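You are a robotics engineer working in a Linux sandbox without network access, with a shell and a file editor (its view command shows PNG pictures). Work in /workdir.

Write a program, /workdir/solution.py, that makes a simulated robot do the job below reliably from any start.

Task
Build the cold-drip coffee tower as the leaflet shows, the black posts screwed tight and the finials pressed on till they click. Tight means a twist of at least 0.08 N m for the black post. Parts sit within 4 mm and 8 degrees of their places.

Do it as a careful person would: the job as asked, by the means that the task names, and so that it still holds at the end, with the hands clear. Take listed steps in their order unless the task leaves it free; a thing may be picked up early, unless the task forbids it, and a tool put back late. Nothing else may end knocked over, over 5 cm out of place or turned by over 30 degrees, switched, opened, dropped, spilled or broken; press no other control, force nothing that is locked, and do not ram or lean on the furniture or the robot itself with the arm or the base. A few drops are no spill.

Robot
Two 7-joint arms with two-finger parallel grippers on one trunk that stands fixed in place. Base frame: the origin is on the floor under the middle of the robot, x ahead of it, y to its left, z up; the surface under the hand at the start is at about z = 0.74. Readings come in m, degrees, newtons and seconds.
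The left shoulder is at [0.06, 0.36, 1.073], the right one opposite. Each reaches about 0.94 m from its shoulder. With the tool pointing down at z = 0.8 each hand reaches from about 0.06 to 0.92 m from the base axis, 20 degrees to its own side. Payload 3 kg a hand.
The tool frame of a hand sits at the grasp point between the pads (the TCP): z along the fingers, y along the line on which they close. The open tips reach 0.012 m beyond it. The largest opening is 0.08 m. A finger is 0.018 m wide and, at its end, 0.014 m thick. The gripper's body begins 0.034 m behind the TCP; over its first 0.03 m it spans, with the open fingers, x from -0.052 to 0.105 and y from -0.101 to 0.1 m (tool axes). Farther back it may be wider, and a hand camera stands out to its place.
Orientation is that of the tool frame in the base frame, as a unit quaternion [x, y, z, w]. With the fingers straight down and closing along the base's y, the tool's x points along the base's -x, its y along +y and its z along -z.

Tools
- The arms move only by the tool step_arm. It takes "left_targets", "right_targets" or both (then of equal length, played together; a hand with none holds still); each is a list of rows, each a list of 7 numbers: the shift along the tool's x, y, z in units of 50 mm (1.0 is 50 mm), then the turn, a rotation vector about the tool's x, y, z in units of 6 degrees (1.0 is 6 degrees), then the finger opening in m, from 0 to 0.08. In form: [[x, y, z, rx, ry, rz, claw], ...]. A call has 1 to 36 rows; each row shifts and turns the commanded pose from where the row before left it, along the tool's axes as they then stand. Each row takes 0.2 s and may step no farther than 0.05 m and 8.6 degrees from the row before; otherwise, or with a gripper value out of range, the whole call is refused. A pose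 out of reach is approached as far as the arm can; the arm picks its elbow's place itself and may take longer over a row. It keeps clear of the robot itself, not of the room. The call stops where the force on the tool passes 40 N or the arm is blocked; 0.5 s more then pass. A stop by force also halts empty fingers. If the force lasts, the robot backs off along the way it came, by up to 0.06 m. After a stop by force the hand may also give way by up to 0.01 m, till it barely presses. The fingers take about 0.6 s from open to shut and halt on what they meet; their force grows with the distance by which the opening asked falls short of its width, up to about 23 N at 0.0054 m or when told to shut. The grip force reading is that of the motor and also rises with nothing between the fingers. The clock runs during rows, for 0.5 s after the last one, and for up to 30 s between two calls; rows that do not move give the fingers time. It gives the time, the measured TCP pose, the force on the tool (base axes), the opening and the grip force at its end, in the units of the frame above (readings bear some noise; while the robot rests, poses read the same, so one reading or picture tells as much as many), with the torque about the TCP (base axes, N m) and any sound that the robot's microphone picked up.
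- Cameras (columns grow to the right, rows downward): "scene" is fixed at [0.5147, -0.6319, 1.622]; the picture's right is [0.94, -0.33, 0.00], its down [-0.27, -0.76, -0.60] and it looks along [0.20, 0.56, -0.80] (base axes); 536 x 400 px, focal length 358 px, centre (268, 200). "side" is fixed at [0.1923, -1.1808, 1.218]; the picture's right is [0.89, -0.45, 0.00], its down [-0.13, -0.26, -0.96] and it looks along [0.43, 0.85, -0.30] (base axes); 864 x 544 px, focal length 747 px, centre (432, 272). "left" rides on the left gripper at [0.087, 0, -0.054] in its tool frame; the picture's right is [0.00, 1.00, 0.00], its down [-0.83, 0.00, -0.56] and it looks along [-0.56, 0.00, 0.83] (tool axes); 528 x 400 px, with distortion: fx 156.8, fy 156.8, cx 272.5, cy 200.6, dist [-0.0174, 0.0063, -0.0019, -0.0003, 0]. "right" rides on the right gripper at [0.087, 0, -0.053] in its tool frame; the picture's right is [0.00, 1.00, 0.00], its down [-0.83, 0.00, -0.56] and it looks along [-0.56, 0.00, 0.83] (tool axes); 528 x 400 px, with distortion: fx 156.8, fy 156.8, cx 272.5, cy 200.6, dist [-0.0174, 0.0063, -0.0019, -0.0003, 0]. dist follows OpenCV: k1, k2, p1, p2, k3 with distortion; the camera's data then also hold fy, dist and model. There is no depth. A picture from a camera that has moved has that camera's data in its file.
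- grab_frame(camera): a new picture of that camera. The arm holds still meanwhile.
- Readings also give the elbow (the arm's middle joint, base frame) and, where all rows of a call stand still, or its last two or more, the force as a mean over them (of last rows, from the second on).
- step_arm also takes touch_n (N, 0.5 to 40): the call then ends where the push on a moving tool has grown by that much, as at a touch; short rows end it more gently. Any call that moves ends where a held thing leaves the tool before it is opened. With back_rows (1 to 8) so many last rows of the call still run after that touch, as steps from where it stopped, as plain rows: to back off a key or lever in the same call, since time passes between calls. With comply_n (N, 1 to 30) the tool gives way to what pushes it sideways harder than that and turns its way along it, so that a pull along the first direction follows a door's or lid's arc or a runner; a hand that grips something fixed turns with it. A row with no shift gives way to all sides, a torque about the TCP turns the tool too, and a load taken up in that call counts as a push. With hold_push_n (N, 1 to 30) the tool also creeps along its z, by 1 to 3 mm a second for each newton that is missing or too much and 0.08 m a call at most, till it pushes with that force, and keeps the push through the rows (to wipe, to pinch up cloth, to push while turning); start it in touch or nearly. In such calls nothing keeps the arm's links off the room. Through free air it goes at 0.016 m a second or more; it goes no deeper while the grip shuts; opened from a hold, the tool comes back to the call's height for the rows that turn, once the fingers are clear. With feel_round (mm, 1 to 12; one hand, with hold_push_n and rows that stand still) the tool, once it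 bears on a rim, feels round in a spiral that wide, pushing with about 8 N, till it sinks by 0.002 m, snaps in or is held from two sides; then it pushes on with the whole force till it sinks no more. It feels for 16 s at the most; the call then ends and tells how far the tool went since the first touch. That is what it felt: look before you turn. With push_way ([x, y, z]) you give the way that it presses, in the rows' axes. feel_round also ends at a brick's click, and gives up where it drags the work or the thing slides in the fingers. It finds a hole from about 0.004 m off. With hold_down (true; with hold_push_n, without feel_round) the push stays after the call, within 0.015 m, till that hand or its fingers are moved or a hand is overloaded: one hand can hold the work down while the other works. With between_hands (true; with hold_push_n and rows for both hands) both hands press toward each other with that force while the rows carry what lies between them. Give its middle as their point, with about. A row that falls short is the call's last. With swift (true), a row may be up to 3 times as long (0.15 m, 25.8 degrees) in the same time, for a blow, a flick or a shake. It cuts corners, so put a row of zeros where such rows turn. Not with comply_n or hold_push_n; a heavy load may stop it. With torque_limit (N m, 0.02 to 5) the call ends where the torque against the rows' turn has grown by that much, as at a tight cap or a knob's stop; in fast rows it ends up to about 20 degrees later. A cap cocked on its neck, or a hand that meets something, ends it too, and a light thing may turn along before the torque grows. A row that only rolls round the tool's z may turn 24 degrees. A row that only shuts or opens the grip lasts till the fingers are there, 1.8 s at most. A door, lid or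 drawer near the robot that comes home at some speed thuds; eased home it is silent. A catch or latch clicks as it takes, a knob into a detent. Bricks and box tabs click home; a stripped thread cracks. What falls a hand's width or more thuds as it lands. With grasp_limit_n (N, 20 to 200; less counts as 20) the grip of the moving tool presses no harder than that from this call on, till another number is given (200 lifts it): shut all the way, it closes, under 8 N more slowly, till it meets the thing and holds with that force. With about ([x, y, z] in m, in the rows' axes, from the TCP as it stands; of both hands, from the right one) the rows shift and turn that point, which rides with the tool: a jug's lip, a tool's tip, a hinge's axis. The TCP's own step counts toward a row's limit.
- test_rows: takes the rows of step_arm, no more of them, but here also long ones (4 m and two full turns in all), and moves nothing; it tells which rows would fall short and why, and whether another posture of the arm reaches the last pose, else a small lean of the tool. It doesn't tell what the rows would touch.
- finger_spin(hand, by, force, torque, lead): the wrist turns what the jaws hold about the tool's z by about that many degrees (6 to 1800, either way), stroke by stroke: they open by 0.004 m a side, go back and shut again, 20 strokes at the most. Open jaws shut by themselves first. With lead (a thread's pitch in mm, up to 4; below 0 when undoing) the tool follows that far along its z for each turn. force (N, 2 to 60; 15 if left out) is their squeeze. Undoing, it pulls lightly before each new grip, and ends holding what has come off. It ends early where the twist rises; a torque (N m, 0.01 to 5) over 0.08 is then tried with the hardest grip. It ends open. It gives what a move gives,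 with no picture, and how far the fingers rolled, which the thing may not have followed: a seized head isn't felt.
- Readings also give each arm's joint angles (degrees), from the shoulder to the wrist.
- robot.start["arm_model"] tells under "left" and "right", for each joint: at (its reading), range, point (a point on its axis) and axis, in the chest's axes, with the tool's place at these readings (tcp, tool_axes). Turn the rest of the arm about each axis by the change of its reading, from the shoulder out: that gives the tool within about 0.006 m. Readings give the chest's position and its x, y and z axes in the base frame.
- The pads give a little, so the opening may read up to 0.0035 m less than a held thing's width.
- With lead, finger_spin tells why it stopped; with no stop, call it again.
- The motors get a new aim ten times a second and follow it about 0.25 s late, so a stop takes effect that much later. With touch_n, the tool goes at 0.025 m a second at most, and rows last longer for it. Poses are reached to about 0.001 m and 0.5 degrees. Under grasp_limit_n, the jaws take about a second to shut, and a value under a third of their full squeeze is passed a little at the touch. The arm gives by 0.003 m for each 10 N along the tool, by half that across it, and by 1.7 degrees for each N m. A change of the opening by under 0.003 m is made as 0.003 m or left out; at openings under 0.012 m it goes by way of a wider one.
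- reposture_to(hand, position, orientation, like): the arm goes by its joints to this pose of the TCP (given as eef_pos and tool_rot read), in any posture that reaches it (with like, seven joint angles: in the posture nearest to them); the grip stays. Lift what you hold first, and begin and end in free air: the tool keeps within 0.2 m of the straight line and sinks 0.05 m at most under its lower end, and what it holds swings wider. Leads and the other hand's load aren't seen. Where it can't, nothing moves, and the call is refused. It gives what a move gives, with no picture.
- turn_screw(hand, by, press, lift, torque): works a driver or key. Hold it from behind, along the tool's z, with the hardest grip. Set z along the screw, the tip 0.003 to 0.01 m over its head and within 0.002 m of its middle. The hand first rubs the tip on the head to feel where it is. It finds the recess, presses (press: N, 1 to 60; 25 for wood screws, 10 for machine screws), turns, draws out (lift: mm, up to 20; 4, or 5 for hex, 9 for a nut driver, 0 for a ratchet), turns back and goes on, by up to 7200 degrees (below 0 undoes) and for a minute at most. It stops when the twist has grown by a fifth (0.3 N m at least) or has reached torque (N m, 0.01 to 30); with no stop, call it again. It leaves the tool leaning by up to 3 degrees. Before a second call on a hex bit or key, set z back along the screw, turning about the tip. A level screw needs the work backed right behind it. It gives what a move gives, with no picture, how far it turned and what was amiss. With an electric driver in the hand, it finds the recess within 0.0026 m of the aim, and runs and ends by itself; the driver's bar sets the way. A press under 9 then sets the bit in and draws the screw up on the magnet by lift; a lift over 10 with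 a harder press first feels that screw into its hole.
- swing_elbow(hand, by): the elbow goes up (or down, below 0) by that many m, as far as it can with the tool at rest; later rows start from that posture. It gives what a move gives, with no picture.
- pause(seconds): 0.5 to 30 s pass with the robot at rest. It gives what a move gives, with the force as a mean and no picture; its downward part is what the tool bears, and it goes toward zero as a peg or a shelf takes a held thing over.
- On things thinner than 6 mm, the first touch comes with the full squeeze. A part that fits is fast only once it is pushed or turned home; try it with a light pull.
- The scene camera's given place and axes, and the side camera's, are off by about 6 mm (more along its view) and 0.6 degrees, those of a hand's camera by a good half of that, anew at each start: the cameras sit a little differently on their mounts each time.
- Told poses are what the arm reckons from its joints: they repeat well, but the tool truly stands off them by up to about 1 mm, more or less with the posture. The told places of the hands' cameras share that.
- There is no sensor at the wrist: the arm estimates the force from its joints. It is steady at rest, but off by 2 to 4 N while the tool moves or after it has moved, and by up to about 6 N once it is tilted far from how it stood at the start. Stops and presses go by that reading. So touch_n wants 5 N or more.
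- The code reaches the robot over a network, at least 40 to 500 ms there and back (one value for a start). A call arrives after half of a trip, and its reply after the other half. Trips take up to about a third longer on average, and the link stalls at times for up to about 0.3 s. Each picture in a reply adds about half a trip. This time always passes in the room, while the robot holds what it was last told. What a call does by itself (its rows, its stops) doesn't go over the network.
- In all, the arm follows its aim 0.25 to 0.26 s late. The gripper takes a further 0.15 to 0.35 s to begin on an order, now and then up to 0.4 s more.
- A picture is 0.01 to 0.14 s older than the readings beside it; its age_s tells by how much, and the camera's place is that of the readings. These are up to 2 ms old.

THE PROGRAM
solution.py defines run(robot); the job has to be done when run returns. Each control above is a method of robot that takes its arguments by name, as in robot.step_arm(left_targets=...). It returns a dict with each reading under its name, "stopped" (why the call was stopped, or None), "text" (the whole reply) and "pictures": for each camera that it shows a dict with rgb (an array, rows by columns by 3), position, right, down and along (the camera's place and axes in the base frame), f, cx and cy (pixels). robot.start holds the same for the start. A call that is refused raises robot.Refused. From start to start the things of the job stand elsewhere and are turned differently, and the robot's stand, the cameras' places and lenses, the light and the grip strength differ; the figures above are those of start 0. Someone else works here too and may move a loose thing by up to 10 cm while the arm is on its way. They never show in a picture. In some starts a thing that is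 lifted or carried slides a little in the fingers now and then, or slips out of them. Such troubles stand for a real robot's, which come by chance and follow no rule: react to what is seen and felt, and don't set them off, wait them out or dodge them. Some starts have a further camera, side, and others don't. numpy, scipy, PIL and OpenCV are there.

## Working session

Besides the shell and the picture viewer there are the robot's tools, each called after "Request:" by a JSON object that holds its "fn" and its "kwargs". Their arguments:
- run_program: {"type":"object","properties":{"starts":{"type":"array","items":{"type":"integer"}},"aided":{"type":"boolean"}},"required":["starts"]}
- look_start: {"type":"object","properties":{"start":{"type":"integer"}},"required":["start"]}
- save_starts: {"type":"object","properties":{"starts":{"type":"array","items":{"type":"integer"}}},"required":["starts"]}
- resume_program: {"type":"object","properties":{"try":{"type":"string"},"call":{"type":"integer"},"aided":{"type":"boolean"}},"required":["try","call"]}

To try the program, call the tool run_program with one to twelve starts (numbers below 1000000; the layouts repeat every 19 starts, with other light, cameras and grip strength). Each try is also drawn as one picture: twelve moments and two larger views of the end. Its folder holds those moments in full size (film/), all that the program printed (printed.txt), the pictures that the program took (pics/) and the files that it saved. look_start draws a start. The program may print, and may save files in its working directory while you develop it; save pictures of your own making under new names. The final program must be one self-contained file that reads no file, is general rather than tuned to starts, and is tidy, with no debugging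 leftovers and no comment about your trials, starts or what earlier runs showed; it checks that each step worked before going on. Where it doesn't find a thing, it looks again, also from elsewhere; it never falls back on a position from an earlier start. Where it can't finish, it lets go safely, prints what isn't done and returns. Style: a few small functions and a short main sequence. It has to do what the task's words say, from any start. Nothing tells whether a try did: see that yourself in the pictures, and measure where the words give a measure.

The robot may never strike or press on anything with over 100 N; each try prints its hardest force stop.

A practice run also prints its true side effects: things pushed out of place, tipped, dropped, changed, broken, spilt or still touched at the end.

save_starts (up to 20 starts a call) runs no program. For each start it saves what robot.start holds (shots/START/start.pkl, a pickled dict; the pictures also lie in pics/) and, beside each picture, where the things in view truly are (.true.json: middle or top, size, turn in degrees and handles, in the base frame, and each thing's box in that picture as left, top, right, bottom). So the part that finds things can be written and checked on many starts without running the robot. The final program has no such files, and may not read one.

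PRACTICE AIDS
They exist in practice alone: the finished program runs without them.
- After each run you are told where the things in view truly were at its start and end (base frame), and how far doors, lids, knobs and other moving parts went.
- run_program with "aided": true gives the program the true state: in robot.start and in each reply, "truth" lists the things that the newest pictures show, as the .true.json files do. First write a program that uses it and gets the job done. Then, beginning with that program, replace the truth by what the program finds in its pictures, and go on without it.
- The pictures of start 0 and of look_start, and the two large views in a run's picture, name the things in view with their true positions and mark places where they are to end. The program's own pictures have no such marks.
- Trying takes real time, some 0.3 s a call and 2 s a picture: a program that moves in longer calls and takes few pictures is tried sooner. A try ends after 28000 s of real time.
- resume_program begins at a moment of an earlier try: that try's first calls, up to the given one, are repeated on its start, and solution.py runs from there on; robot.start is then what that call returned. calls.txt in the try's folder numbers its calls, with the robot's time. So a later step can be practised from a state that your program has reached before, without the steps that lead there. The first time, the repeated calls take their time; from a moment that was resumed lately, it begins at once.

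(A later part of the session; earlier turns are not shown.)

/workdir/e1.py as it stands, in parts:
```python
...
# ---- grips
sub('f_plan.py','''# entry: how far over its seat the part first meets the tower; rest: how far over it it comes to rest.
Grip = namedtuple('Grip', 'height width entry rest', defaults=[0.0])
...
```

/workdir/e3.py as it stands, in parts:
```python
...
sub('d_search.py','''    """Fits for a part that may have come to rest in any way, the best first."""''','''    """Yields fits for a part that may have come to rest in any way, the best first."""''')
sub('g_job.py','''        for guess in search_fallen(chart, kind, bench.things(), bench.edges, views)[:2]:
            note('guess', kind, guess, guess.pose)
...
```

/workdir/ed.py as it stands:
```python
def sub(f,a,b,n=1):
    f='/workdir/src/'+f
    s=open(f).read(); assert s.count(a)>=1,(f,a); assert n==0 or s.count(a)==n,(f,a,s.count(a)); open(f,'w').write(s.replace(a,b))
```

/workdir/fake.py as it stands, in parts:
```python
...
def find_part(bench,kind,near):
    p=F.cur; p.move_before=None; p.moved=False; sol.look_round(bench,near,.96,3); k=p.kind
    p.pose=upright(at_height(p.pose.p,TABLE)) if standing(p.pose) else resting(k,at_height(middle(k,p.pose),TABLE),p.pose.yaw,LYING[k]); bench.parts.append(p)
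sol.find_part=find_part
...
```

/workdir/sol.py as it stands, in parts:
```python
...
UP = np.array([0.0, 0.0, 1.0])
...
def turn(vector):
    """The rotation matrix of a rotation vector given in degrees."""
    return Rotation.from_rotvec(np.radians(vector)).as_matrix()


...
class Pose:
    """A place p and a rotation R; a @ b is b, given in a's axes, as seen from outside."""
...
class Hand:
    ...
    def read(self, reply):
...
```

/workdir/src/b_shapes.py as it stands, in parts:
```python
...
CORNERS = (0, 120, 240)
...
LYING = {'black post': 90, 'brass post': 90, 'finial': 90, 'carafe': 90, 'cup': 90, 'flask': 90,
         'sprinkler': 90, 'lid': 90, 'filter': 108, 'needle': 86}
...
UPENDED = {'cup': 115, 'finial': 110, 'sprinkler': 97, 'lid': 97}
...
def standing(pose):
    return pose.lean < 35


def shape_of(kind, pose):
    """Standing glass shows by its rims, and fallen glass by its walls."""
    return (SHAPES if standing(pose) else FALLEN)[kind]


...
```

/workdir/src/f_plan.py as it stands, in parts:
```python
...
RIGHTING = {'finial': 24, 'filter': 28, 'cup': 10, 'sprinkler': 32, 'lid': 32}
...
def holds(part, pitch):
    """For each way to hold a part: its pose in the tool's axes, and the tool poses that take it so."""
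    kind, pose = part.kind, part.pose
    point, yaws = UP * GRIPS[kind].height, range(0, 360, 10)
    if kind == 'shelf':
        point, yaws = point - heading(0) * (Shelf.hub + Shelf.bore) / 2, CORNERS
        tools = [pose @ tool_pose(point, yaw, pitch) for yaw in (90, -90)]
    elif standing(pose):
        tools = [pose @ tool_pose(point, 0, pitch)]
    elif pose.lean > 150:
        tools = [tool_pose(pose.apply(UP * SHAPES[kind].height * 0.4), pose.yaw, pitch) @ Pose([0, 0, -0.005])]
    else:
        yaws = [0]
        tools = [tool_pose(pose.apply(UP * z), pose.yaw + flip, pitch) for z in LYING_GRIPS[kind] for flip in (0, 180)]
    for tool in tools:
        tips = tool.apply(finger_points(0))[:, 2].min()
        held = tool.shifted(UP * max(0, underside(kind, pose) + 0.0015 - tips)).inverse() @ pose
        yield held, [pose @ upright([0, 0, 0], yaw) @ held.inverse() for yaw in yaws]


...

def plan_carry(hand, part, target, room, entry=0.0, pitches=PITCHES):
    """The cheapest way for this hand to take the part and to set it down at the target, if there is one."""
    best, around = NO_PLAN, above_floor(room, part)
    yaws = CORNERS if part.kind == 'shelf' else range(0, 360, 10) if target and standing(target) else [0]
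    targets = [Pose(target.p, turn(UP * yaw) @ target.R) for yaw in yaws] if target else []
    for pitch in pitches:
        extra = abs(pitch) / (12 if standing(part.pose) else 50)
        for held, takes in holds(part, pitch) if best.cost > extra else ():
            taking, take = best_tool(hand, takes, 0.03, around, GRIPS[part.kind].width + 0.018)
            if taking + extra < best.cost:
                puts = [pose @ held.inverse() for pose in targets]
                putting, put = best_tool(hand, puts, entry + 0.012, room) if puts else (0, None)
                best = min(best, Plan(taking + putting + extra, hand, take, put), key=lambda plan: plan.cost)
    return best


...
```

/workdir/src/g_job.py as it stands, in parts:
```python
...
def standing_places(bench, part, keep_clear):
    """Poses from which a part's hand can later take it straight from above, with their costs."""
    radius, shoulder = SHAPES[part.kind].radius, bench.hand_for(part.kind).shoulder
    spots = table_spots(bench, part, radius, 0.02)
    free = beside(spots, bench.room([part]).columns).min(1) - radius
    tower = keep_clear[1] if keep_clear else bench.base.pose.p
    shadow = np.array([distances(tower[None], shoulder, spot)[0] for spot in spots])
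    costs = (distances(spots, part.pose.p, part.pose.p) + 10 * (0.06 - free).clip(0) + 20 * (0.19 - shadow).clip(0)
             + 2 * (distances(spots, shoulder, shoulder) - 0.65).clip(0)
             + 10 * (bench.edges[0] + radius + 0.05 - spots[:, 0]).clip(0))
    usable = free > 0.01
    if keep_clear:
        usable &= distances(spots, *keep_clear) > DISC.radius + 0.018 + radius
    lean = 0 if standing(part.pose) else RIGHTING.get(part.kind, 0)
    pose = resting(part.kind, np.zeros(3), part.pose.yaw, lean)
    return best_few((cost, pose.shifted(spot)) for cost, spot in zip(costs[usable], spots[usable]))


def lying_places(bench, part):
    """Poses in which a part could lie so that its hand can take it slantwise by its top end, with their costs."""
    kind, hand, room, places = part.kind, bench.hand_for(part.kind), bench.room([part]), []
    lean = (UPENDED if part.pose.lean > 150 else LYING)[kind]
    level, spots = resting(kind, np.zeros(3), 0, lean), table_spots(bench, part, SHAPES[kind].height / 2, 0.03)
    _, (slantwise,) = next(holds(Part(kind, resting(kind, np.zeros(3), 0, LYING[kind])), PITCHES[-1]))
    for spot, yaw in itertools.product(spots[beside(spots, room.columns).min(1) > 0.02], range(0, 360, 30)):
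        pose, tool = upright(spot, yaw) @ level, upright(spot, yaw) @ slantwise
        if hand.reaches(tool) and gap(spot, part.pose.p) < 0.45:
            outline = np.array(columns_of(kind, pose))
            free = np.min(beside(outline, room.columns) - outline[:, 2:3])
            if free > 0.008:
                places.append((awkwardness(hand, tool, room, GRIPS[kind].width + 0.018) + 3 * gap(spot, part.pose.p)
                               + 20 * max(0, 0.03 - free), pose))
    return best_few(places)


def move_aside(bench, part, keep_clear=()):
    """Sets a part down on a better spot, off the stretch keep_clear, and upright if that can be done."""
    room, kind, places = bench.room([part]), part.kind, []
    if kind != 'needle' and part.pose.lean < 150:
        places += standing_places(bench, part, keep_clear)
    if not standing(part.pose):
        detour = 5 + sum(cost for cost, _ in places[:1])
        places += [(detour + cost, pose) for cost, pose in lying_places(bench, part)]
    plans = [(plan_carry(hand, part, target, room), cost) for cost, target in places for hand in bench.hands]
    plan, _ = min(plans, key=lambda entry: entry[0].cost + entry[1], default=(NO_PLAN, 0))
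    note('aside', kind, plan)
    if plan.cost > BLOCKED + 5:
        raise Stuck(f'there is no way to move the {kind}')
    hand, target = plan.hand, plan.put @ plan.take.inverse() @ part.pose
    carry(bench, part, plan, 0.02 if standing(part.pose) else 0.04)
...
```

```bash
cd /workdir && python - <<'E'
from ed import sub
sub('b_shapes.py','''def shape_of(kind, pose):''','''def upended(pose):
    return pose.lean > 150


def shape_of(kind, pose):''')
sub('f_plan.py',"    elif pose.lean > 150:","    elif upended(pose):")
sub('f_plan.py',"""    yaws = CORNERS if part.kind == 'shelf' else range(0, 360, 10) if target and standing(target) else [0]
    targets = [Pose(target.p, turn(UP * yaw) @ target.R) for yaw in yaws] if target else []
""","""    targets = like_poses(part.kind, target) if target else []
""")
sub('f_plan.py','''def plan_carry(''','''def like_poses(kind, pose):
    """The poses, turned about the vertical, that serve as well as this one."""
    yaws = CORNERS if kind == 'shelf' else range(0, 360, 10) if standing(pose) or upended(pose) else [0]
    return [Pose(pose.p, turn(UP * yaw) @ pose.R) for yaw in yaws]


def plan_carry(''')
sub('g_job.py',"lean = (UPENDED if part.pose.lean > 150 else LYING)[kind]","lean = (UPENDED if upended(part.pose) else LYING)[kind]")
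sub('g_job.py',"    lean = 0 if standing(part.pose) else RIGHTING.get(part.kind, 0)\n","    lean = 0 if standing(part.pose) else 180 if upended(part.pose) else RIGHTING.get(part.kind, 0)\n")
sub('g_job.py',"""    if kind != 'needle' and part.pose.lean < 150:
""","""    if kind != 'needle':
""")
sub('g_job.py',"detour = 5 + sum(cost for cost, _ in places[:1])","detour = (-12 if upended(part.pose) else 5) + sum(cost for cost, _ in places[:1])")
sub('g_job.py','''    """Sets a part down on a better spot, off the stretch keep_clear, and upright if that can be done."""''','''    """Sets a part down on a better spot, off the stretch keep_clear, and as near to upright as can be done."""''')
s=open('fake.py').read()
s=s.replace("p.pose.yaw,LYING[k]); bench.parts.append(p)","p.pose.yaw,180 if upended(p.pose) else LYING[k]); bench.parts.append(p)")
open('fake.py','w').write(s)
E
sh build.sh; export OMP_NUM_THREADS=1; (FALL=lid,sprinkler,finial python fake.py 20 26 31 32 > f1.txt 2>&1 & FALL=lid,sprinkler,finial python fake.py 25 33 34 35  > f2.txt 2>&1; wait); cat f1.txt f2.txt | cut -c1-430
```

```text
20 589s cpu81/3.1 [finial falls 180]; plan finial 46.5 p7; aside flask 0.1 p0 r226mm; [flask moved]; aside finial 18.9 p49 r216mm; aside finial 2.4 p21 r96mm; aside finial 6.4 p17 r95mm {'finial': array([47., 22., -2., 18.])}
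26 469s cpu89/4.0 [finial falls 180]; aside finial 0.0 p0 r63mm; aside finial 2.4 p21 r74mm; aside finial 2.0 p17 r26mm 
31 250s cpu51/3.9 [sprinkler falls 180]; aside sprinkler 3.8 p34 r56mm; aside sprinkler 1.2 p23 r239mm 
32 237s cpu35/2.6 [sprinkler falls 180]; aside sprinkler 3.9 p34 r33mm; aside sprinkler 1.3 p16 r2mm 
25 627s cpu105/4.2 [finial falls 180]; aside finial 0.0 p0 r160mm; aside finial 2.4 p21 l31mm; aside finial 0.1 p7 r0mm; aside finial 1.9 p17 r15mm 
33 481s cpu70/3.3 [lid falls 180]; aside lid 5.8 p34 r57mm; aside lid 1.8 p9 r8mm {'lid': array([99., 30.,  3., 99.])}
34 482s cpu82/4.2 [lid falls 180]; aside lid 5.7 p34 l186mm; aside lid 1.6 p23 r81mm {'lid': array([99.,  4.,  3., 99.])}
35 530s cpu71/3.5 [finial falls 180]; plan finial 2.7 p21; aside finial 3.2 p21 r74mm; aside finial 0.2 p7 r43mm; aside finial 1.9 p17 r25mm 
```

```bash
cd /workdir && cat src/xexp4.py >> solution.py && python -c "import solution"
```

```text
(no output)
```

Request:
{"fn": "run_program", "kwargs": {"starts": [1000,1001,1002,1003,1004,1005], "aided": true}}

```text
start 1000: the program ran to its end; ended at 301 s after 116 calls; force stops 0; side effects: none; picture: runs/017_start1000/film.png
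truly, at the start (base frame, m): tower base middle [0.667, 0.052, 0.756], turned -85.0 degrees; three-armed shelf middle [0.458, 0.243, 0.745], turned 70.0 degrees; three-armed shelf middle [0.686, 0.246, 0.745], turned -72.0 degrees; brass post middle [0.49, 0.398, 0.805], turned -73.0 degrees; brass post middle [0.547, 0.416, 0.805], turned -73.0 degrees; brass post middle [0.605, 0.433, 0.805], turned -73.0 degrees; small carafe middle [0.733, -0.116, 0.784], turned -41.0 degrees; grounds cup middle [0.704, -0.242, 0.77], turned -178.0 degrees; ceramic filter middle [0.61, -0.29, 0.765], turned 142.0 degrees; sprinkler plate middle [0.434, -0.15, 0.747], turned 80.0 degrees; water flask middle [0.579, -0.379, 0.788], turned -6.0 degrees; flask lid middle [0.519, -0.136, 0.748], turned 2.0 degrees; drip needle middle [0.602, -0.142, 0.813], turned -87.0 degrees; black post middle [0.475, 0.448, 0.816], turned -73.0 degrees; brass finial middle [0.492, -0.282, 0.75], turned -112.0 degrees; black post middle [0.532, 0.466, 0.816], turned -73.0 degrees
truly, at the end (base frame, m):

start 1001: the program ran to its end; ended at 240 s after 96 calls; force stops 0; side effects: none; picture: runs/017_start1001/film.png
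truly, at the start (base frame, m): tower base middle [0.68, 0.002, 0.756], turned -100.0 degrees; three-armed shelf middle [0.442, 0.109, 0.745], turned 74.0 degrees; three-armed shelf middle [0.739, 0.223, 0.745], turned 131.0 degrees; brass post middle [0.516, 0.407, 0.805], turned -108.0 degrees; brass post middle [0.573, 0.388, 0.805], turned -108.0 degrees; brass post middle [0.63, 0.369, 0.805], turned -108.0 degrees; small carafe middle [0.67, -0.17, 0.784], turned -101.0 degrees; grounds cup middle [0.5, -0.412, 0.77], turned -77.0 degrees; ceramic filter middle [0.509, -0.073, 0.765], turned -44.0 degrees; sprinkler plate middle [0.81, -0.315, 0.747], turned -179.0 degrees; water flask middle [0.518, -0.299, 0.788], turned 163.0 degrees; flask lid middle [0.715, -0.359, 0.748], turned 86.0 degrees; drip needle middle [0.519, -0.183, 0.813], turned -71.0 degrees; black post middle [0.533, 0.456, 0.816], turned -108.0 degrees; brass finial middle [0.604, 0.169, 0.75], turned 20.0 degrees; black post middle [0.59, 0.437, 0.816], turned -108.0 degrees
truly, at the end (base frame, m): tower base middle [0.68, 0.002, 0.756], turned -100.0 degrees; three-armed shelf middle [0.442, 0.109, 0.745], turned 74.0 degrees; three-armed shelf middle [0.739, 0.223, 0.745], turned 131.0 degrees; brass post middle [0.516, 0.407, 0.805], turned -108.0 degrees; brass post middle [0.573, 0.388, 0.805], turned -108.0 degrees; brass post middle [0.63, 0.369, 0.805], turned -108.0 degrees; small carafe middle [0.67, -0.17, 0.784], turned -101.0 degrees; grounds cup middle [0.5, -0.412, 0.77], turned -77.0 degrees; ceramic filter middle [0.509, -0.073, 0.765], turned -44.0 degrees; sprinkler plate middle [0.582, -0.456, 0.747], turned -52.0 degrees; water flask middle [0.518, -0.299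, 0.788], turned 163.0 degrees; flask lid middle [0.696, -0.453, 0.748], turned 84.0 degrees; drip needle middle [0.519, -0.183, 0.813], turned -71.0 degrees; black post middle [0.533, 0.456, 0.816], turned -108.0 degrees; brass finial middle [0.604, 0.169, 0.75], turned 20.0 degrees; black post middle [0.59, 0.437, 0.816], turned -108.0 degrees

start 1002: the program ran to its end; ended at 645 s after 253 calls; force stops 0; side effects: none; picture: runs/017_start1002/film.png
truly, at the start (base frame, m): tower base middle [0.656, -0.09, 0.756], turned 102.0 degrees; three-armed shelf middle [0.431, 0.003, 0.745], turned -161.0 degrees; three-armed shelf middle [0.639, 0.116, 0.745], turned -14.0 degrees; brass post middle [0.621, 0.304, 0.805], turned -102.0 degrees; brass post middle [0.679, 0.292, 0.805], turned -102.0 degrees; brass post middle [0.738, 0.279, 0.805], turned -102.0 degrees; small carafe middle [0.433, -0.329, 0.784], turned -7.0 degrees; grounds cup middle [0.716, -0.278, 0.77], turned -76.0 degrees; ceramic filter middle [0.664, -0.484, 0.765], turned 178.0 degrees; sprinkler plate middle [0.435, -0.177, 0.747], turned 75.0 degrees; water flask middle [0.771, -0.484, 0.788], turned 65.0 degrees; flask lid middle [0.548, -0.459, 0.748], turned 163.0 degrees; drip needle middle [0.597, -0.366, 0.813], turned -87.0 degrees; black post middle [0.632, 0.355, 0.816], turned -102.0 degrees; brass finial middle [0.538, -0.289, 0.75], turned 52.0 degrees; black post middle [0.691, 0.343, 0.816], turned -102.0 degrees
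truly, at the end (base frame, m): tower base middle [0.656, -0.09, 0.756], turned 102.0 degrees; three-armed shelf middle [0.431, 0.003, 0.745], turned -161.0 degrees; three-armed shelf middle [0.639, 0.116, 0.745], turned -14.0 degrees; brass post middle [0.621, 0.304, 0.805], turned -102.0 degrees; brass post middle [0.679, 0.292, 0.805], turned -102.0 degrees; brass post middle [0.738, 0.279, 0.805], turned -102.0 degrees; small carafe middle [0.433, -0.329, 0.784], turned -7.0 degrees; grounds cup middle [0.716, -0.278, 0.77], turned -76.0 degrees; ceramic filter middle [0.664, -0.484, 0.765], turned 178.0 degrees; sprinkler plate middle [0.584, -0.18, 0.747], turned -41.0 degrees; water flask middle [0.771, -0.484, 0.788], turned 65.0 degrees; flask lid middle [0.458, -0.603, 0.748], turned -44.0 degrees; drip needle middle [0.597, -0.366, 0.813], turned -87.0 degrees; black post middle [0.632, 0.355, 0.816], turned -102.0 degrees; brass finial middle [0.538, -0.289, 0.75], turned 52.0 degrees; black post middle [0.691, 0.343, 0.816], turned -102.0 degrees

start 1003: the program ran to its end; ended at 1034 s after 279 calls; force stops 0; side effects: none; picture: runs/017_start1003/film.png
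truly, at the start (base frame, m): tower base middle [0.602, -0.107, 0.756], turned 3.0 degrees; three-armed shelf middle [0.525, 0.095, 0.745], turned 35.0 degrees; three-armed shelf middle [0.722, 0.098, 0.745], turned 136.0 degrees; brass post middle [0.626, 0.277, 0.805], turned -78.0 degrees; brass post middle [0.684, 0.289, 0.805], turned -78.0 degrees; brass post middle [0.743, 0.301, 0.805], turned -78.0 degrees; small carafe middle [0.712, -0.374, 0.784], turned -116.0 degrees; grounds cup middle [0.525, -0.436, 0.77], turned 123.0 degrees; ceramic filter middle [0.436, -0.381, 0.765], turned 142.0 degrees; sprinkler plate middle [0.784, -0.17, 0.747], turned 21.0 degrees; water flask middle [0.65, -0.554, 0.788], turned 114.0 degrees; flask lid middle [0.453, -0.152, 0.748], turned -19.0 degrees; drip needle middle [0.561, -0.307, 0.813], turned -52.0 degrees; black post middle [0.615, 0.328, 0.816], turned -78.0 degrees; brass finial middle [0.474, -0.215, 0.75], turned 98.0 degrees; black post middle [0.674, 0.34, 0.816], turned -78.0 degrees
truly, at the end (base frame, m): tower base middle [0.602, -0.107, 0.756], turned 3.0 degrees; three-armed shelf middle [0.525, 0.095, 0.745], turned 35.0 degrees; three-armed shelf middle [0.722, 0.098, 0.745], turned 136.0 degrees; brass post middle [0.626, 0.277, 0.805], turned -78.0 degrees; brass post middle [0.684, 0.289, 0.805], turned -78.0 degrees; brass post middle [0.743, 0.301, 0.805], turned -78.0 degrees; small carafe middle [0.712, -0.374, 0.784], turned -116.0 degrees; grounds cup middle [0.525, -0.436, 0.77], turned 123.0 degrees; ceramic filter middle [0.436, -0.381, 0.765], turned 142.0 degrees; sprinkler plate middle [0.825, -0.241, 0.747], turned -76.0 degrees; water flask middle [0.65, -0.554, 0.788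], turned 114.0 degrees; flask lid middle [0.597, 0.151, 0.748], turned 46.0 degrees; drip needle middle [0.561, -0.307, 0.813], turned -52.0 degrees; black post middle [0.615, 0.328, 0.816], turned -78.0 degrees; brass finial middle [0.474, -0.215, 0.75], turned 98.0 degrees; black post middle [0.674, 0.34, 0.816], turned -78.0 degrees

start 1004: the program ran to its end; ended at 385 s after 154 calls; force stops 0; side effects: none; picture: runs/017_start1004/film.png
truly, at the start (base frame, m): tower base middle [0.692, -0.029, 0.756], turned -86.0 degrees; three-armed shelf middle [0.539, 0.267, 0.745], turned -85.0 degrees; three-armed shelf middle [0.732, 0.147, 0.745], turned 171.0 degrees; brass post middle [0.695, 0.317, 0.805], turned -107.0 degrees; brass post middle [0.753, 0.3, 0.805], turned -107.0 degrees; brass post middle [0.81, 0.282, 0.805], turned -107.0 degrees; small carafe middle [0.647, -0.18, 0.784], turned -92.0 degrees; grounds cup middle [0.712, -0.374, 0.77], turned -5.0 degrees; ceramic filter middle [0.853, -0.15, 0.765], turned -136.0 degrees; sprinkler plate middle [0.51, -0.444, 0.747], turned 66.0 degrees; water flask middle [0.53, -0.143, 0.788], turned -120.0 degrees; flask lid middle [0.717, -0.488, 0.748], turned 74.0 degrees; drip needle middle [0.68, -0.28, 0.813], turned -84.0 degrees; black post middle [0.711, 0.367, 0.816], turned -107.0 degrees; brass finial middle [0.535, 0.026, 0.75], turned -46.0 degrees; black post middle [0.768, 0.349, 0.816], turned -107.0 degrees
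truly, at the end (base frame, m): tower base middle [0.692, -0.029, 0.756], turned -86.0 degrees; three-armed shelf middle [0.535, 0.281, 0.745], turned -76.0 degrees; three-armed shelf middle [0.732, 0.147, 0.745], turned 171.0 degrees; brass post middle [0.695, 0.317, 0.805], turned -107.0 degrees; brass post middle [0.753, 0.3, 0.805], turned -107.0 degrees; brass post middle [0.81, 0.282, 0.805], turned -107.0 degrees; small carafe middle [0.647, -0.18, 0.784], turned -92.0 degrees; grounds cup middle [0.712, -0.374, 0.77], turned -5.0 degrees; ceramic filter middle [0.853, -0.15, 0.765], turned -136.0 degrees; sprinkler plate middle [0.777, -0.48, 0.747], turned -145.0 degrees; water flask middle [0.53, -0.143, 0.788], turned -120.0 degrees; flask lid middle [0.649, -0.509, 0.748], turned -54.0 degrees; drip needle middle [0.68, -0.28, 0.813], turned -84.0 degrees; black post middle [0.711, 0.367, 0.816], turned -107.0 degrees; brass finial middle [0.535, 0.026, 0.75], turned -46.0 degrees; black post middle [0.768, 0.349, 0.816], turned -107.0 degrees

start 1005: the program ran to its end; ended at 501 s after 198 calls; force stops 0; side effects: none; picture: runs/017_start1005/film.png
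truly, at the start (base frame, m): tower base middle [0.644, -0.12, 0.756], turned -171.0 degrees; three-armed shelf middle [0.503, 0.113, 0.745], turned 88.0 degrees; three-armed shelf middle [0.726, 0.109, 0.745], turned -180.0 degrees; brass post middle [0.548, 0.32, 0.805], turned -128.0 degrees; brass post middle [0.595, 0.283, 0.805], turned -128.0 degrees; brass post middle [0.642, 0.246, 0.805], turned -128.0 degrees; small carafe middle [0.73, -0.298, 0.784], turned 87.0 degrees; grounds cup middle [0.692, -0.425, 0.77], turned -56.0 degrees; ceramic filter middle [0.574, -0.309, 0.765], turned -42.0 degrees; sprinkler plate middle [0.488, -0.522, 0.747], turned 37.0 degrees; water flask middle [0.733, -0.529, 0.788], turned -24.0 degrees; flask lid middle [0.617, -0.53, 0.748], turned -4.0 degrees; drip needle middle [0.578, -0.408, 0.813], turned -67.0 degrees; black post middle [0.58, 0.361, 0.816], turned -128.0 degrees; brass finial middle [0.438, -0.288, 0.75], turned 11.0 degrees; black post middle [0.627, 0.324, 0.816], turned -128.0 degrees
truly, at the end (base frame, m): tower base middle [0.644, -0.12, 0.756], turned -171.0 degrees; three-armed shelf middle [0.506, 0.125, 0.745], turned 85.0 degrees; three-armed shelf middle [0.726, 0.109, 0.745], turned -180.0 degrees; brass post middle [0.548, 0.32, 0.805], turned -128.0 degrees; brass post middle [0.595, 0.283, 0.805], turned -128.0 degrees; brass post middle [0.642, 0.246, 0.805], turned -128.0 degrees; small carafe middle [0.73, -0.298, 0.784], turned 87.0 degrees; grounds cup middle [0.633, -0.647, 0.77], turned -30.0 degrees; ceramic filter middle [0.574, -0.309, 0.765], turned -42.0 degrees; sprinkler plate middle [0.498, -0.575, 0.747], turned 143.0 degrees; water flask middle [0.733, -0.529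, 0.788], turned -24.0 degrees; flask lid middle [0.614, -0.529, 0.748], turned 134.0 degrees; drip needle middle [0.579, -0.406, 0.813], turned -66.0 degrees; black post middle [0.58, 0.361, 0.816], turned -128.0 degrees; brass finial middle [0.438, -0.288, 0.75], turned 11.0 degrees; black post middle [0.627, 0.324, 0.816], turned -128.0 degrees
```

```bash
cd /workdir; for s in 1000 1001 1002 1003 1004 1005; do echo "== $s"; grep -v '^   ' runs/017_start$s/log.txt | grep -v 'calib\| survey\|peak' | sed 's/moved \[.*\] \[[^]]*\] //; s/take \[/[/; s/  */ /g' | cut -c1-125 | head -48; done
```

```text
== 1000
#42 77s leaflet 0.6308176492270877 [874.6 30.6 740. ] 5.402112409871137
#46 103s take sprinkler pic 20 sup 0.53 err [0.9 0.9 0. ] tilt 0
UPENDED sprinkler [ 720.8 -418.2 840.6]
#61 137s guess sprinkler pic 23 sup 0.60 miderr [ 1.1 -0.5 -4.6] lean 2 true 180
#65 164s found sprinkler pic 25 sup 0.71 miderr [-0.2 -0.4 0.6] lean 179 true 180
#69 174s felt f [ 1.4 -0.2 2. ] open 0.0 height -7.4
STATE sprinkler lean 0 
#72 179s take finial pic 26 sup 0.93 
UPENDED finial [ 538.6 -313.1 840.6]
#87 212s guess finial pic 29 sup 0.80 
#91 222s found finial pic 31 sup 0.65 
STATE finial lean 0 
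#93 230s take lid pic 32 sup 0.83 
UPENDED lid [ 508.2 -143.4 840.3]
#109 267s guess lid pic 35 sup 0.95 
#113 292s found lid pic 37 sup 0.92 
STATE lid lean 0 
wall 569 sim 301 calls 116
== 1001
#43 74s leaflet 0.45471572706567825 [864.6 -27.5 740. ] -0.45629375013442086
cannot upend finial
#48 99s take lid pic 20 sup 0.97 err [-0.2 0.4 0. ] tilt 0
UPENDED lid [ 721.2 -409.5 840.5]
#63 134s guess lid pic 23 sup 0.98 miderr [ 0.3 1.4 -4.6] lean 0 true 180
#67 157s found lid pic 25 sup 0.82 miderr [-0. 1.6 -4.5] lean 2 true 180
STATE lid lean 0 miderr [-0.2 1.4 -4.5] lean 0 true 180
#69 165s take sprinkler pic 26 sup 0.59 err [0.9 0.5 0. ] tilt 0
UPENDED sprinkler [ 615.7 -403.7 839.8]
#84 200s guess sprinkler pic 29 sup 0.62 miderr [0.5 2. 1. ] lean 179 true 180
#88 225s found sprinkler pic 31 sup 0.66 miderr [0.1 1.1 1.1] lean 178 true 180
#92 234s felt f [0. 0. 0.6] open 0.0 height -8.0
STATE sprinkler lean 0 miderr [0.1 1.1 0.5] lean 0 true 180
wall 463 sim 240 calls 96
== 1002
#42 77s leaflet 0.6550600102222478 [ 780.2 -127.3 740. ] -1.6900944392822908
#45 102s take lid pic 20 sup 0.92 err [-0.6 0.7 0. ] tilt 0
UPENDED lid [ 498.3 -570.1 840.6]
#60 138s guess lid pic 23 sup 0.97 miderr [ 0.8 0.6 -4.7] lean 1 true 180
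#64 159s found lid pic 25 sup 0.80 miderr [ 0.4 0.7 -4.7] lean 2 true 180
STATE lid lean 0 miderr [ 0.1 0.6 -4.7] lean 0 true 180
#66 164s take sprinkler pic 26 sup 0.52 err [-0.7 -0.5 0. ] tilt 0
UPENDED sprinkler [489.8 264.6 839.2]
#80 196s guess sprinkler pic 29 sup 0.49 lean 86
#84 223s found sprinkler pic 31 sup 0.43 lean 86
STATE sprinkler lean 86 lean 86
===== #84 223s aside sprinkler cost 0.96 right [439.3 33.1 768.9] yaw -169 pitch 0 put [411.7 126.1 768.6] yaw 90 pitch 4
#89 242s take sprinkler pic 32 sup 0.45 lean 86
Trying again: the sprinkler has not come between the fingers.
#104 273s guess sprinkler pic 35 sup 0.71 miderr [0.7 0.5 3.3] lean 174 true 0
#110 315s found sprinkler pic 37 sup 0.63 err [ 0.5 0. -0. ] tilt 0
#114 327s felt f [0.3 0.6 0.4] open 0.0 height -4.9
STATE sprinkler lean 0 err [-0.5 0. 0. ] tilt 0
#117 331s take finial pic 38 sup 0.66 
UPENDED finial [480.4 253.3 840. ]
#134 366s guess finial pic 41 sup 0.65 
#138 377s found finial pic 43 sup 0.61 lean 92
STATE finial lean 92 lean 92
===== #138 377s aside finial cost 2.20 left [457.2 187.8 756.2] yaw 16 pitch 49 put [433.2 167.6 756.3] yaw -124 pitch 19
#140 384s take finial pic 44 sup 0.64 lean 92
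#146 397s held finial pic 45 sup 0.76 lean 5
#148 399s held finial pic 46 sup 0.66 lean 24
#150 404s down finial f [2.6 1.2 1.4] open 18.6 height -1.6
Trying again: the finial has to be looked at anew.
#160 418s guess finial pic 49 sup 0.73 lean 92
#164 429s found finial pic 51 sup 0.74 lean 93
STATE finial lean 93 lean 93
===== #164 429s aside finial cost 0.21 right [426.6 158.7 753.5] yaw 51 pitch 0 put [427.7 159.3 753.3] yaw -180 pitch 3
#168 447s take finial pic 52 sup 0.79 lean 93
#174 459s held finial pic 53 sup 0.96 lean 90
#176 463s down finial f [ 1. -1.3 -1.5] open 18.6 height 0.5
STATE finial lean 90 lean 90
===== #178 465s aside finial cost 1.85 right [428.5 158.3 756.7] yaw -0 pitch 49 put [402.2 158.4 756.6] yaw -0 pitch 17
#180 476s take finial pic 54 sup 0.69 lean 90
#186 486s held finial pic 55 sup 0.79 
#188 487s held finial pic 56 sup 0.84 lean 24
#190 491s down finial f [-0.7 -1.5 -2.4] open 18.9 height 0.1
Trying again: the finial has to be looked at anew.
#203 515s guess finial pic 59 sup 0.80 lean 90
#207 524s found finial pic 61 sup 0.67 lean 89
STATE finial lean 89 lean 89
===== #207 524s aside finial cost 3.41 right [412.3 152.3 756.4] yaw -8 pitch 42 put [406. 153.2 756.8] yaw -8 pitch 23
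#211 543s take finial pic 62 sup 0.25 lean 89
== 1003
#42 96s leaflet 0.6417061328813061 [867.1 -15.5 740. ] -6.60461810785722
#46 123s take sprinkler pic 20 sup 0.64 err [ 0.8 -0.9 0. ] tilt 0
UPENDED sprinkler [514.4 269.5 838.6]
#63 166s guess sprinkler pic 23 sup 0.43 lean 179
#67 198s found sprinkler pic 25 sup 0.33 lean 179
Trying again: the left arm does not get to [0.5 0.4 1. ].
#76 225s guess sprinkler pic 28 sup 0.43 lean 179
#80 257s found sprinkler pic 30 sup 0.34 lean 179
#80 257s guess sprinkler pic 30 sup 0.37 lean 89
#86 274s found sprinkler pic 32 sup 0.31 lean 90
#92 288s guess sprinkler pic 35 sup 0.42 lean 95
Trying again: the left arm does not get to [0.6 0.3 0.9].
#103 346s guess sprinkler pic 39 sup 0.44 lean 179
#107 382s found sprinkler pic 41 sup 0.35 lean 179
#107 382s guess sprinkler pic 41 sup 0.37 lean 90
#113 405s found sprinkler pic 43 sup 0.41 lean 89
#119 419s guess sprinkler pic 46 sup 0.41 lean 92
#123 452s found sprinkler pic 48 sup 0.32 lean 90
#123 452s guess sprinkler pic 48 sup 0.38 lean 91
#130 470s found sprinkler pic 50 sup 0.21 lean 179
#138 492s guess sprinkler pic 53 sup 0.53 lean 86
#143 530s found sprinkler pic 55 sup 0.30 lean 91
#143 530s guess sprinkler pic 55 sup 0.36 lean 87
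#147 540s found sprinkler pic 57 sup 0.30 lean 93
#154 560s guess sprinkler pic 60 sup 0.45 lean 177
#158 598s found sprinkler pic 62 sup 0.23 
#158 598s guess sprinkler pic 62 sup 0.45 lean 89
#162 607s found sprinkler pic 64 sup 0.26 lean 92
#168 621s guess sprinkler pic 67 sup 0.43 lean 86
#172 661s found sprinkler pic 69 sup 0.38 lean 176
#172 661s guess sprinkler pic 69 sup 0.39 lean 91
#176 670s found sprinkler pic 71 sup 0.33 lean 91
#183 690s guess sprinkler pic 74 sup 0.44 lean 92
#190 740s found sprinkler pic 76 sup 0.25 lean 178
#199 764s guess sprinkler pic 79 sup 0.66 miderr [ 0.3 -0.1 4. ] lean 178 true 0
#203 800s found sprinkler pic 81 sup 0.71 err [ 0.4 -0.8 -0.6] tilt 0
#207 811s felt f [-2.7 1.2 5.2] open 0.0 height -5.3
STATE sprinkler lean 0 err [-0.6 -0.8 0. ] tilt 0
#211 819s take finial pic 82 sup 0.98 
UPENDED finial [ 515.9 -575.5 840. ]
#226 861s guess finial pic 85 sup 0.88 lean 88
#230 872s found finial pic 87 sup 0.76 lean 91
STATE finial lean 91 lean 91
===== #230 872s aside finial cost 2.07 right [ 506.8 -556.1 756.2] yaw -111 pitch 49 put [ 547.6 -592.6 756.5] yaw 49 pitch 1
#232 885s take finial pic 88 sup 0.68 lean 91
#238 901s held finial pic 89 sup 0.83 lean 24
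#240 907s down finial f [ 1.4 -0.8 1. ] open 18.9 height 0.6
Trying again: the finial has to be looked at anew.
== 1004
#42 74s leaflet 0.5250229287620647 [ 908.2 -146.7 740. ] 3.0866547491940537
#46 98s take finial pic 20 sup 0.82 
UPENDED finial [588.9 160.9 840.7]
#61 137s guess finial pic 23 sup 0.64 lean 90
#65 149s found finial pic 25 sup 0.68 lean 88
STATE finial lean 88 lean 88
===== #65 149s aside shelf cost inf None
STUCK there is no way to move the shelf
#69 160s take lid pic 26 sup 0.98 err [-0.9 0.6 0. ] tilt 0
UPENDED lid [ 657.8 -560.9 840. ]
#84 192s guess lid pic 29 sup 0.98 miderr [-0.9 -0.5 -4.3] lean 2 true 180
#88 213s found lid pic 31 sup 0.90 miderr [-0.7 -0.2 -5.4] lean 1 true 180
STATE lid lean 0 miderr [-0.8 -0.3 -5.4] lean 0 true 180
#90 217s take sprinkler pic 32 sup 0.66 err [-2. -0.3 0. ] tilt 0
UPENDED sprinkler [ 771.4 -556.5 839.8]
#104 248s guess sprinkler pic 35 sup 0.70 miderr [-1.3 -0.6 -0.3] lean 89 true 90
#108 277s found sprinkler pic 37 sup 0.67 miderr [-0.8 -0.2 -0.7] lean 89 true 90
STATE sprinkler lean 89 miderr [-0.8 -0.2 -0.4] lean 89 true 90
===== #108 277s aside sprinkler cost 1.13 right [ 843.7 -474.7 768.6] yaw 100 pitch 7 put [ 753.2 -504.7 768.6] yaw 90 pitch 
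#110 285s take sprinkler pic 38 sup 0.58 miderr [-0.3 -0.7 -0.4] lean 89 true 90
#116 295s held sprinkler pic 39 sup 0.75 miderr [-0.4 -1.1 0. ] lean 91 true 90
#118 299s down sprinkler f [-1.1 0.9 1. ] open 57.0 height -0.3
STATE sprinkler lean 90 miderr [-17.7 -0.7 -0.7] lean 90 true 90
===== #120 301s aside sprinkler cost 1.06 right [ 753.3 -505.2 768.3] yaw -90 pitch 42 put [ 778.3 -480.5 761.2] yaw -20 pitc
#122 311s take sprinkler pic 40 sup 0.36 miderr [-5.3 -0.4 -0.7] lean 90 true 90
#128 323s held sprinkler pic 41 sup 0.72 miderr [-0.1 -1.1 -0.1] lean 31 true 31
#130 327s down sprinkler f [-1.4 1.9 2.2] open 56.6 height -0.6
Trying again: the sprinkler has to be looked at anew.
#140 341s guess sprinkler pic 44 sup 0.64 err [-1.2 -1.1 -0.2] tilt 0
#144 368s found sprinkler pic 46 sup 0.71 err [-0.9 -0.9 -0.9] tilt 0
#148 377s felt f [-2.4 -0.1 1.4] open 0.0 height -4.5
STATE sprinkler lean 0 err [-0.9 -0.9 0. ] tilt 0
wall 679 sim 385 calls 154
== 1005
#44 76s leaflet 0.6680843260918108 [844.5 -82. 740. ] -6.0998436056625
#48 100s take lid pic 20 sup 0.88 err [-0. -0.3 0. ] tilt 0
UPENDED lid [ 642.2 -480. 839.6]
#63 137s guess lid pic 23 sup 0.98 miderr [ 0.3 -0.8 -4.7] lean 0 true 180
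#67 164s found lid pic 25 sup 0.83 miderr [ 0.4 -0.2 -4.6] lean 2 true 180
STATE lid lean 0 miderr [ 0.2 -0.5 -4.6] lean 0 true 180
#69 170s take sprinkler pic 26 sup 0.64 err [-0.1 -0.4 0. ] tilt 0
UPENDED sprinkler [ 517.5 -575.5 840.2]
#85 203s guess sprinkler pic 29 sup 0.67 miderr [2.4 1.7 2.8] lean 173 true 0
#89 231s found sprinkler pic 31 sup 0.65 err [-0.3 -0.7 -0.3] tilt 0
#93 244s felt f [-0.3 -1.5 2.3] open 0.0 height -1.7
STATE sprinkler lean 180 miderr [-0.3 -0.7 0.5] lean 180 true 0
===== #94 245s aside cup cost 0.04 right [ 692.8 -425.9 792. ] yaw -60 pitch 0 put [ 632.8 -645.9 792. ] yaw -30 pitch 0
#96 248s take cup pic 32 sup 0.70 err [-0.8 0.3 0. ] tilt 0
#102 260s held cup pic 33 sup 0.68 err [0.7 0.2 0.4] tilt 1
#104 264s down cup f [ 0.5 -0.6 0.9] open 57.8 height 0.2
STATE sprinkler lean 180 miderr [-0.3 -0.7 0.5] lean 180 true 0
===== #106 266s aside sprinkler cost 0.48 right [ 642.7 -437.7 754. ] yaw -60 pitch 0 put [ 502.7 -577.7 754. ] yaw -30 pitch
#108 277s take sprinkler pic 34 sup 0.56 miderr [ 3.4 -3.8 0.5] lean 180 true 0
#114 289s held sprinkler pic 35 sup 0.64 miderr [ 4.5 -2.7 -1.4] lean 177 true 0
#116 290s held sprinkler pic 36 sup 0.75 miderr [ 5. -3.1 -1.8] lean 180 true 3
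#118 294s down sprinkler f [-1.5 -1.5 1.9] open 56.6 height -1.0
Trying again: the sprinkler has to be looked at anew.
#128 307s guess sprinkler pic 39 sup 0.59 err [ 0.1 -0.5 -0.7] tilt 0
#132 336s found sprinkler pic 41 sup 0.67 err [-0. -0.6 -0.2] tilt 0
#139 353s felt f [-1.8 -2.8 7.2] open 0.0 height -4.8
STATE sprinkler lean 0 err [-0. -0.6 0. ] tilt 0
#143 360s take finial pic 42 sup 0.66 
UPENDED finial [506.4 -53.3 840.2]
#159 396s guess finial pic 45 sup 0.79 
#164 415s found finial pic 47 sup 0.79 lean 89
STATE finial lean 89 lean 89
===== #164 415s aside finial cost 3.93 right [491.2 61.7 756.4] yaw 95 pitch 42 put [472.2 -4.5 756.8] yaw 115 pitch 23
#168 432s take finial pic 48 sup 0.64 lean 89
#174 442s held finial pic 49 sup 0.64 lean 24
#176 446s down finial f [-0.1 -1.3 -0.8] open 18.6 height 0.0
Trying again: the finial has to be looked at anew.
#191 480s guess finial pic 52 sup 0.73 
#195 492s found finial pic 54 sup 0.80 
STATE finial lean 0 
wall 839 sim 501 calls 198
```

```bash
cd /workdir && ls && ls src && wc -l src/*.py && cat build.sh
```

```text
build.sh
dv.py
e1.py
e2.py
e3.py
ed.py
f1.txt
f2.txt
fake.py
fx.pkl
lib0.py
mon.sh
mon.txt
mont.py
mos.py
o0.txt
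o1.txt
pics
plot.py
rect.py
runs
shots
sm.py
sol.py
solution.py
src
src_v1
src_v2
src_v3
src_v4
start0
states
states.py
t1.py
t10.py
t11.py
t12.py
t13.py
t14.py
t15.py
t16.py
t17.py
t18.py
t19.py
t2.py
t20.py
t21.py
t22.py
t23.py
t24.py
t25.py
t26.py
t27.py
t28.py
t29.pkl
t29.py
t3.py
t30.py
t31.py
t32.py
t33.py
t4.py
t40.py
t41.py
t42.py
t43.py
t44.py
t45.py
t46.py
t47.py
t48.py
t49.py
t5.py
t50.py
t51.py
t52.py
t53.py
t6.py
t7.py
t8.py
t9.py
truth.py
a_head.py
b_shapes.py
c_vision.py
d_search.py
e_hand.py
f_plan.py
g_job.py
xexp1.py
xexp2.py
xexp3.py
xexp4.py
zdev.py
   106 src/a_head.py
   232 src/b_shapes.py
   193 src/c_vision.py
   199 src/d_search.py
   160 src/e_hand.py
   225 src/f_plan.py
   754 src/g_job.py
    37 src/xexp1.py
    45 src/xexp2.py
    18 src/xexp3.py
    28 src/xexp4.py
    70 src/zdev.py
  2067 total
cd /workdir; cat src/[a-z]_*.py > sol.py; cat sol.py src/zdev.py > solution.py; python -m pyflakes sol.py 2>/dev/null | grep -v "'note'"; python -c "import solution"
```

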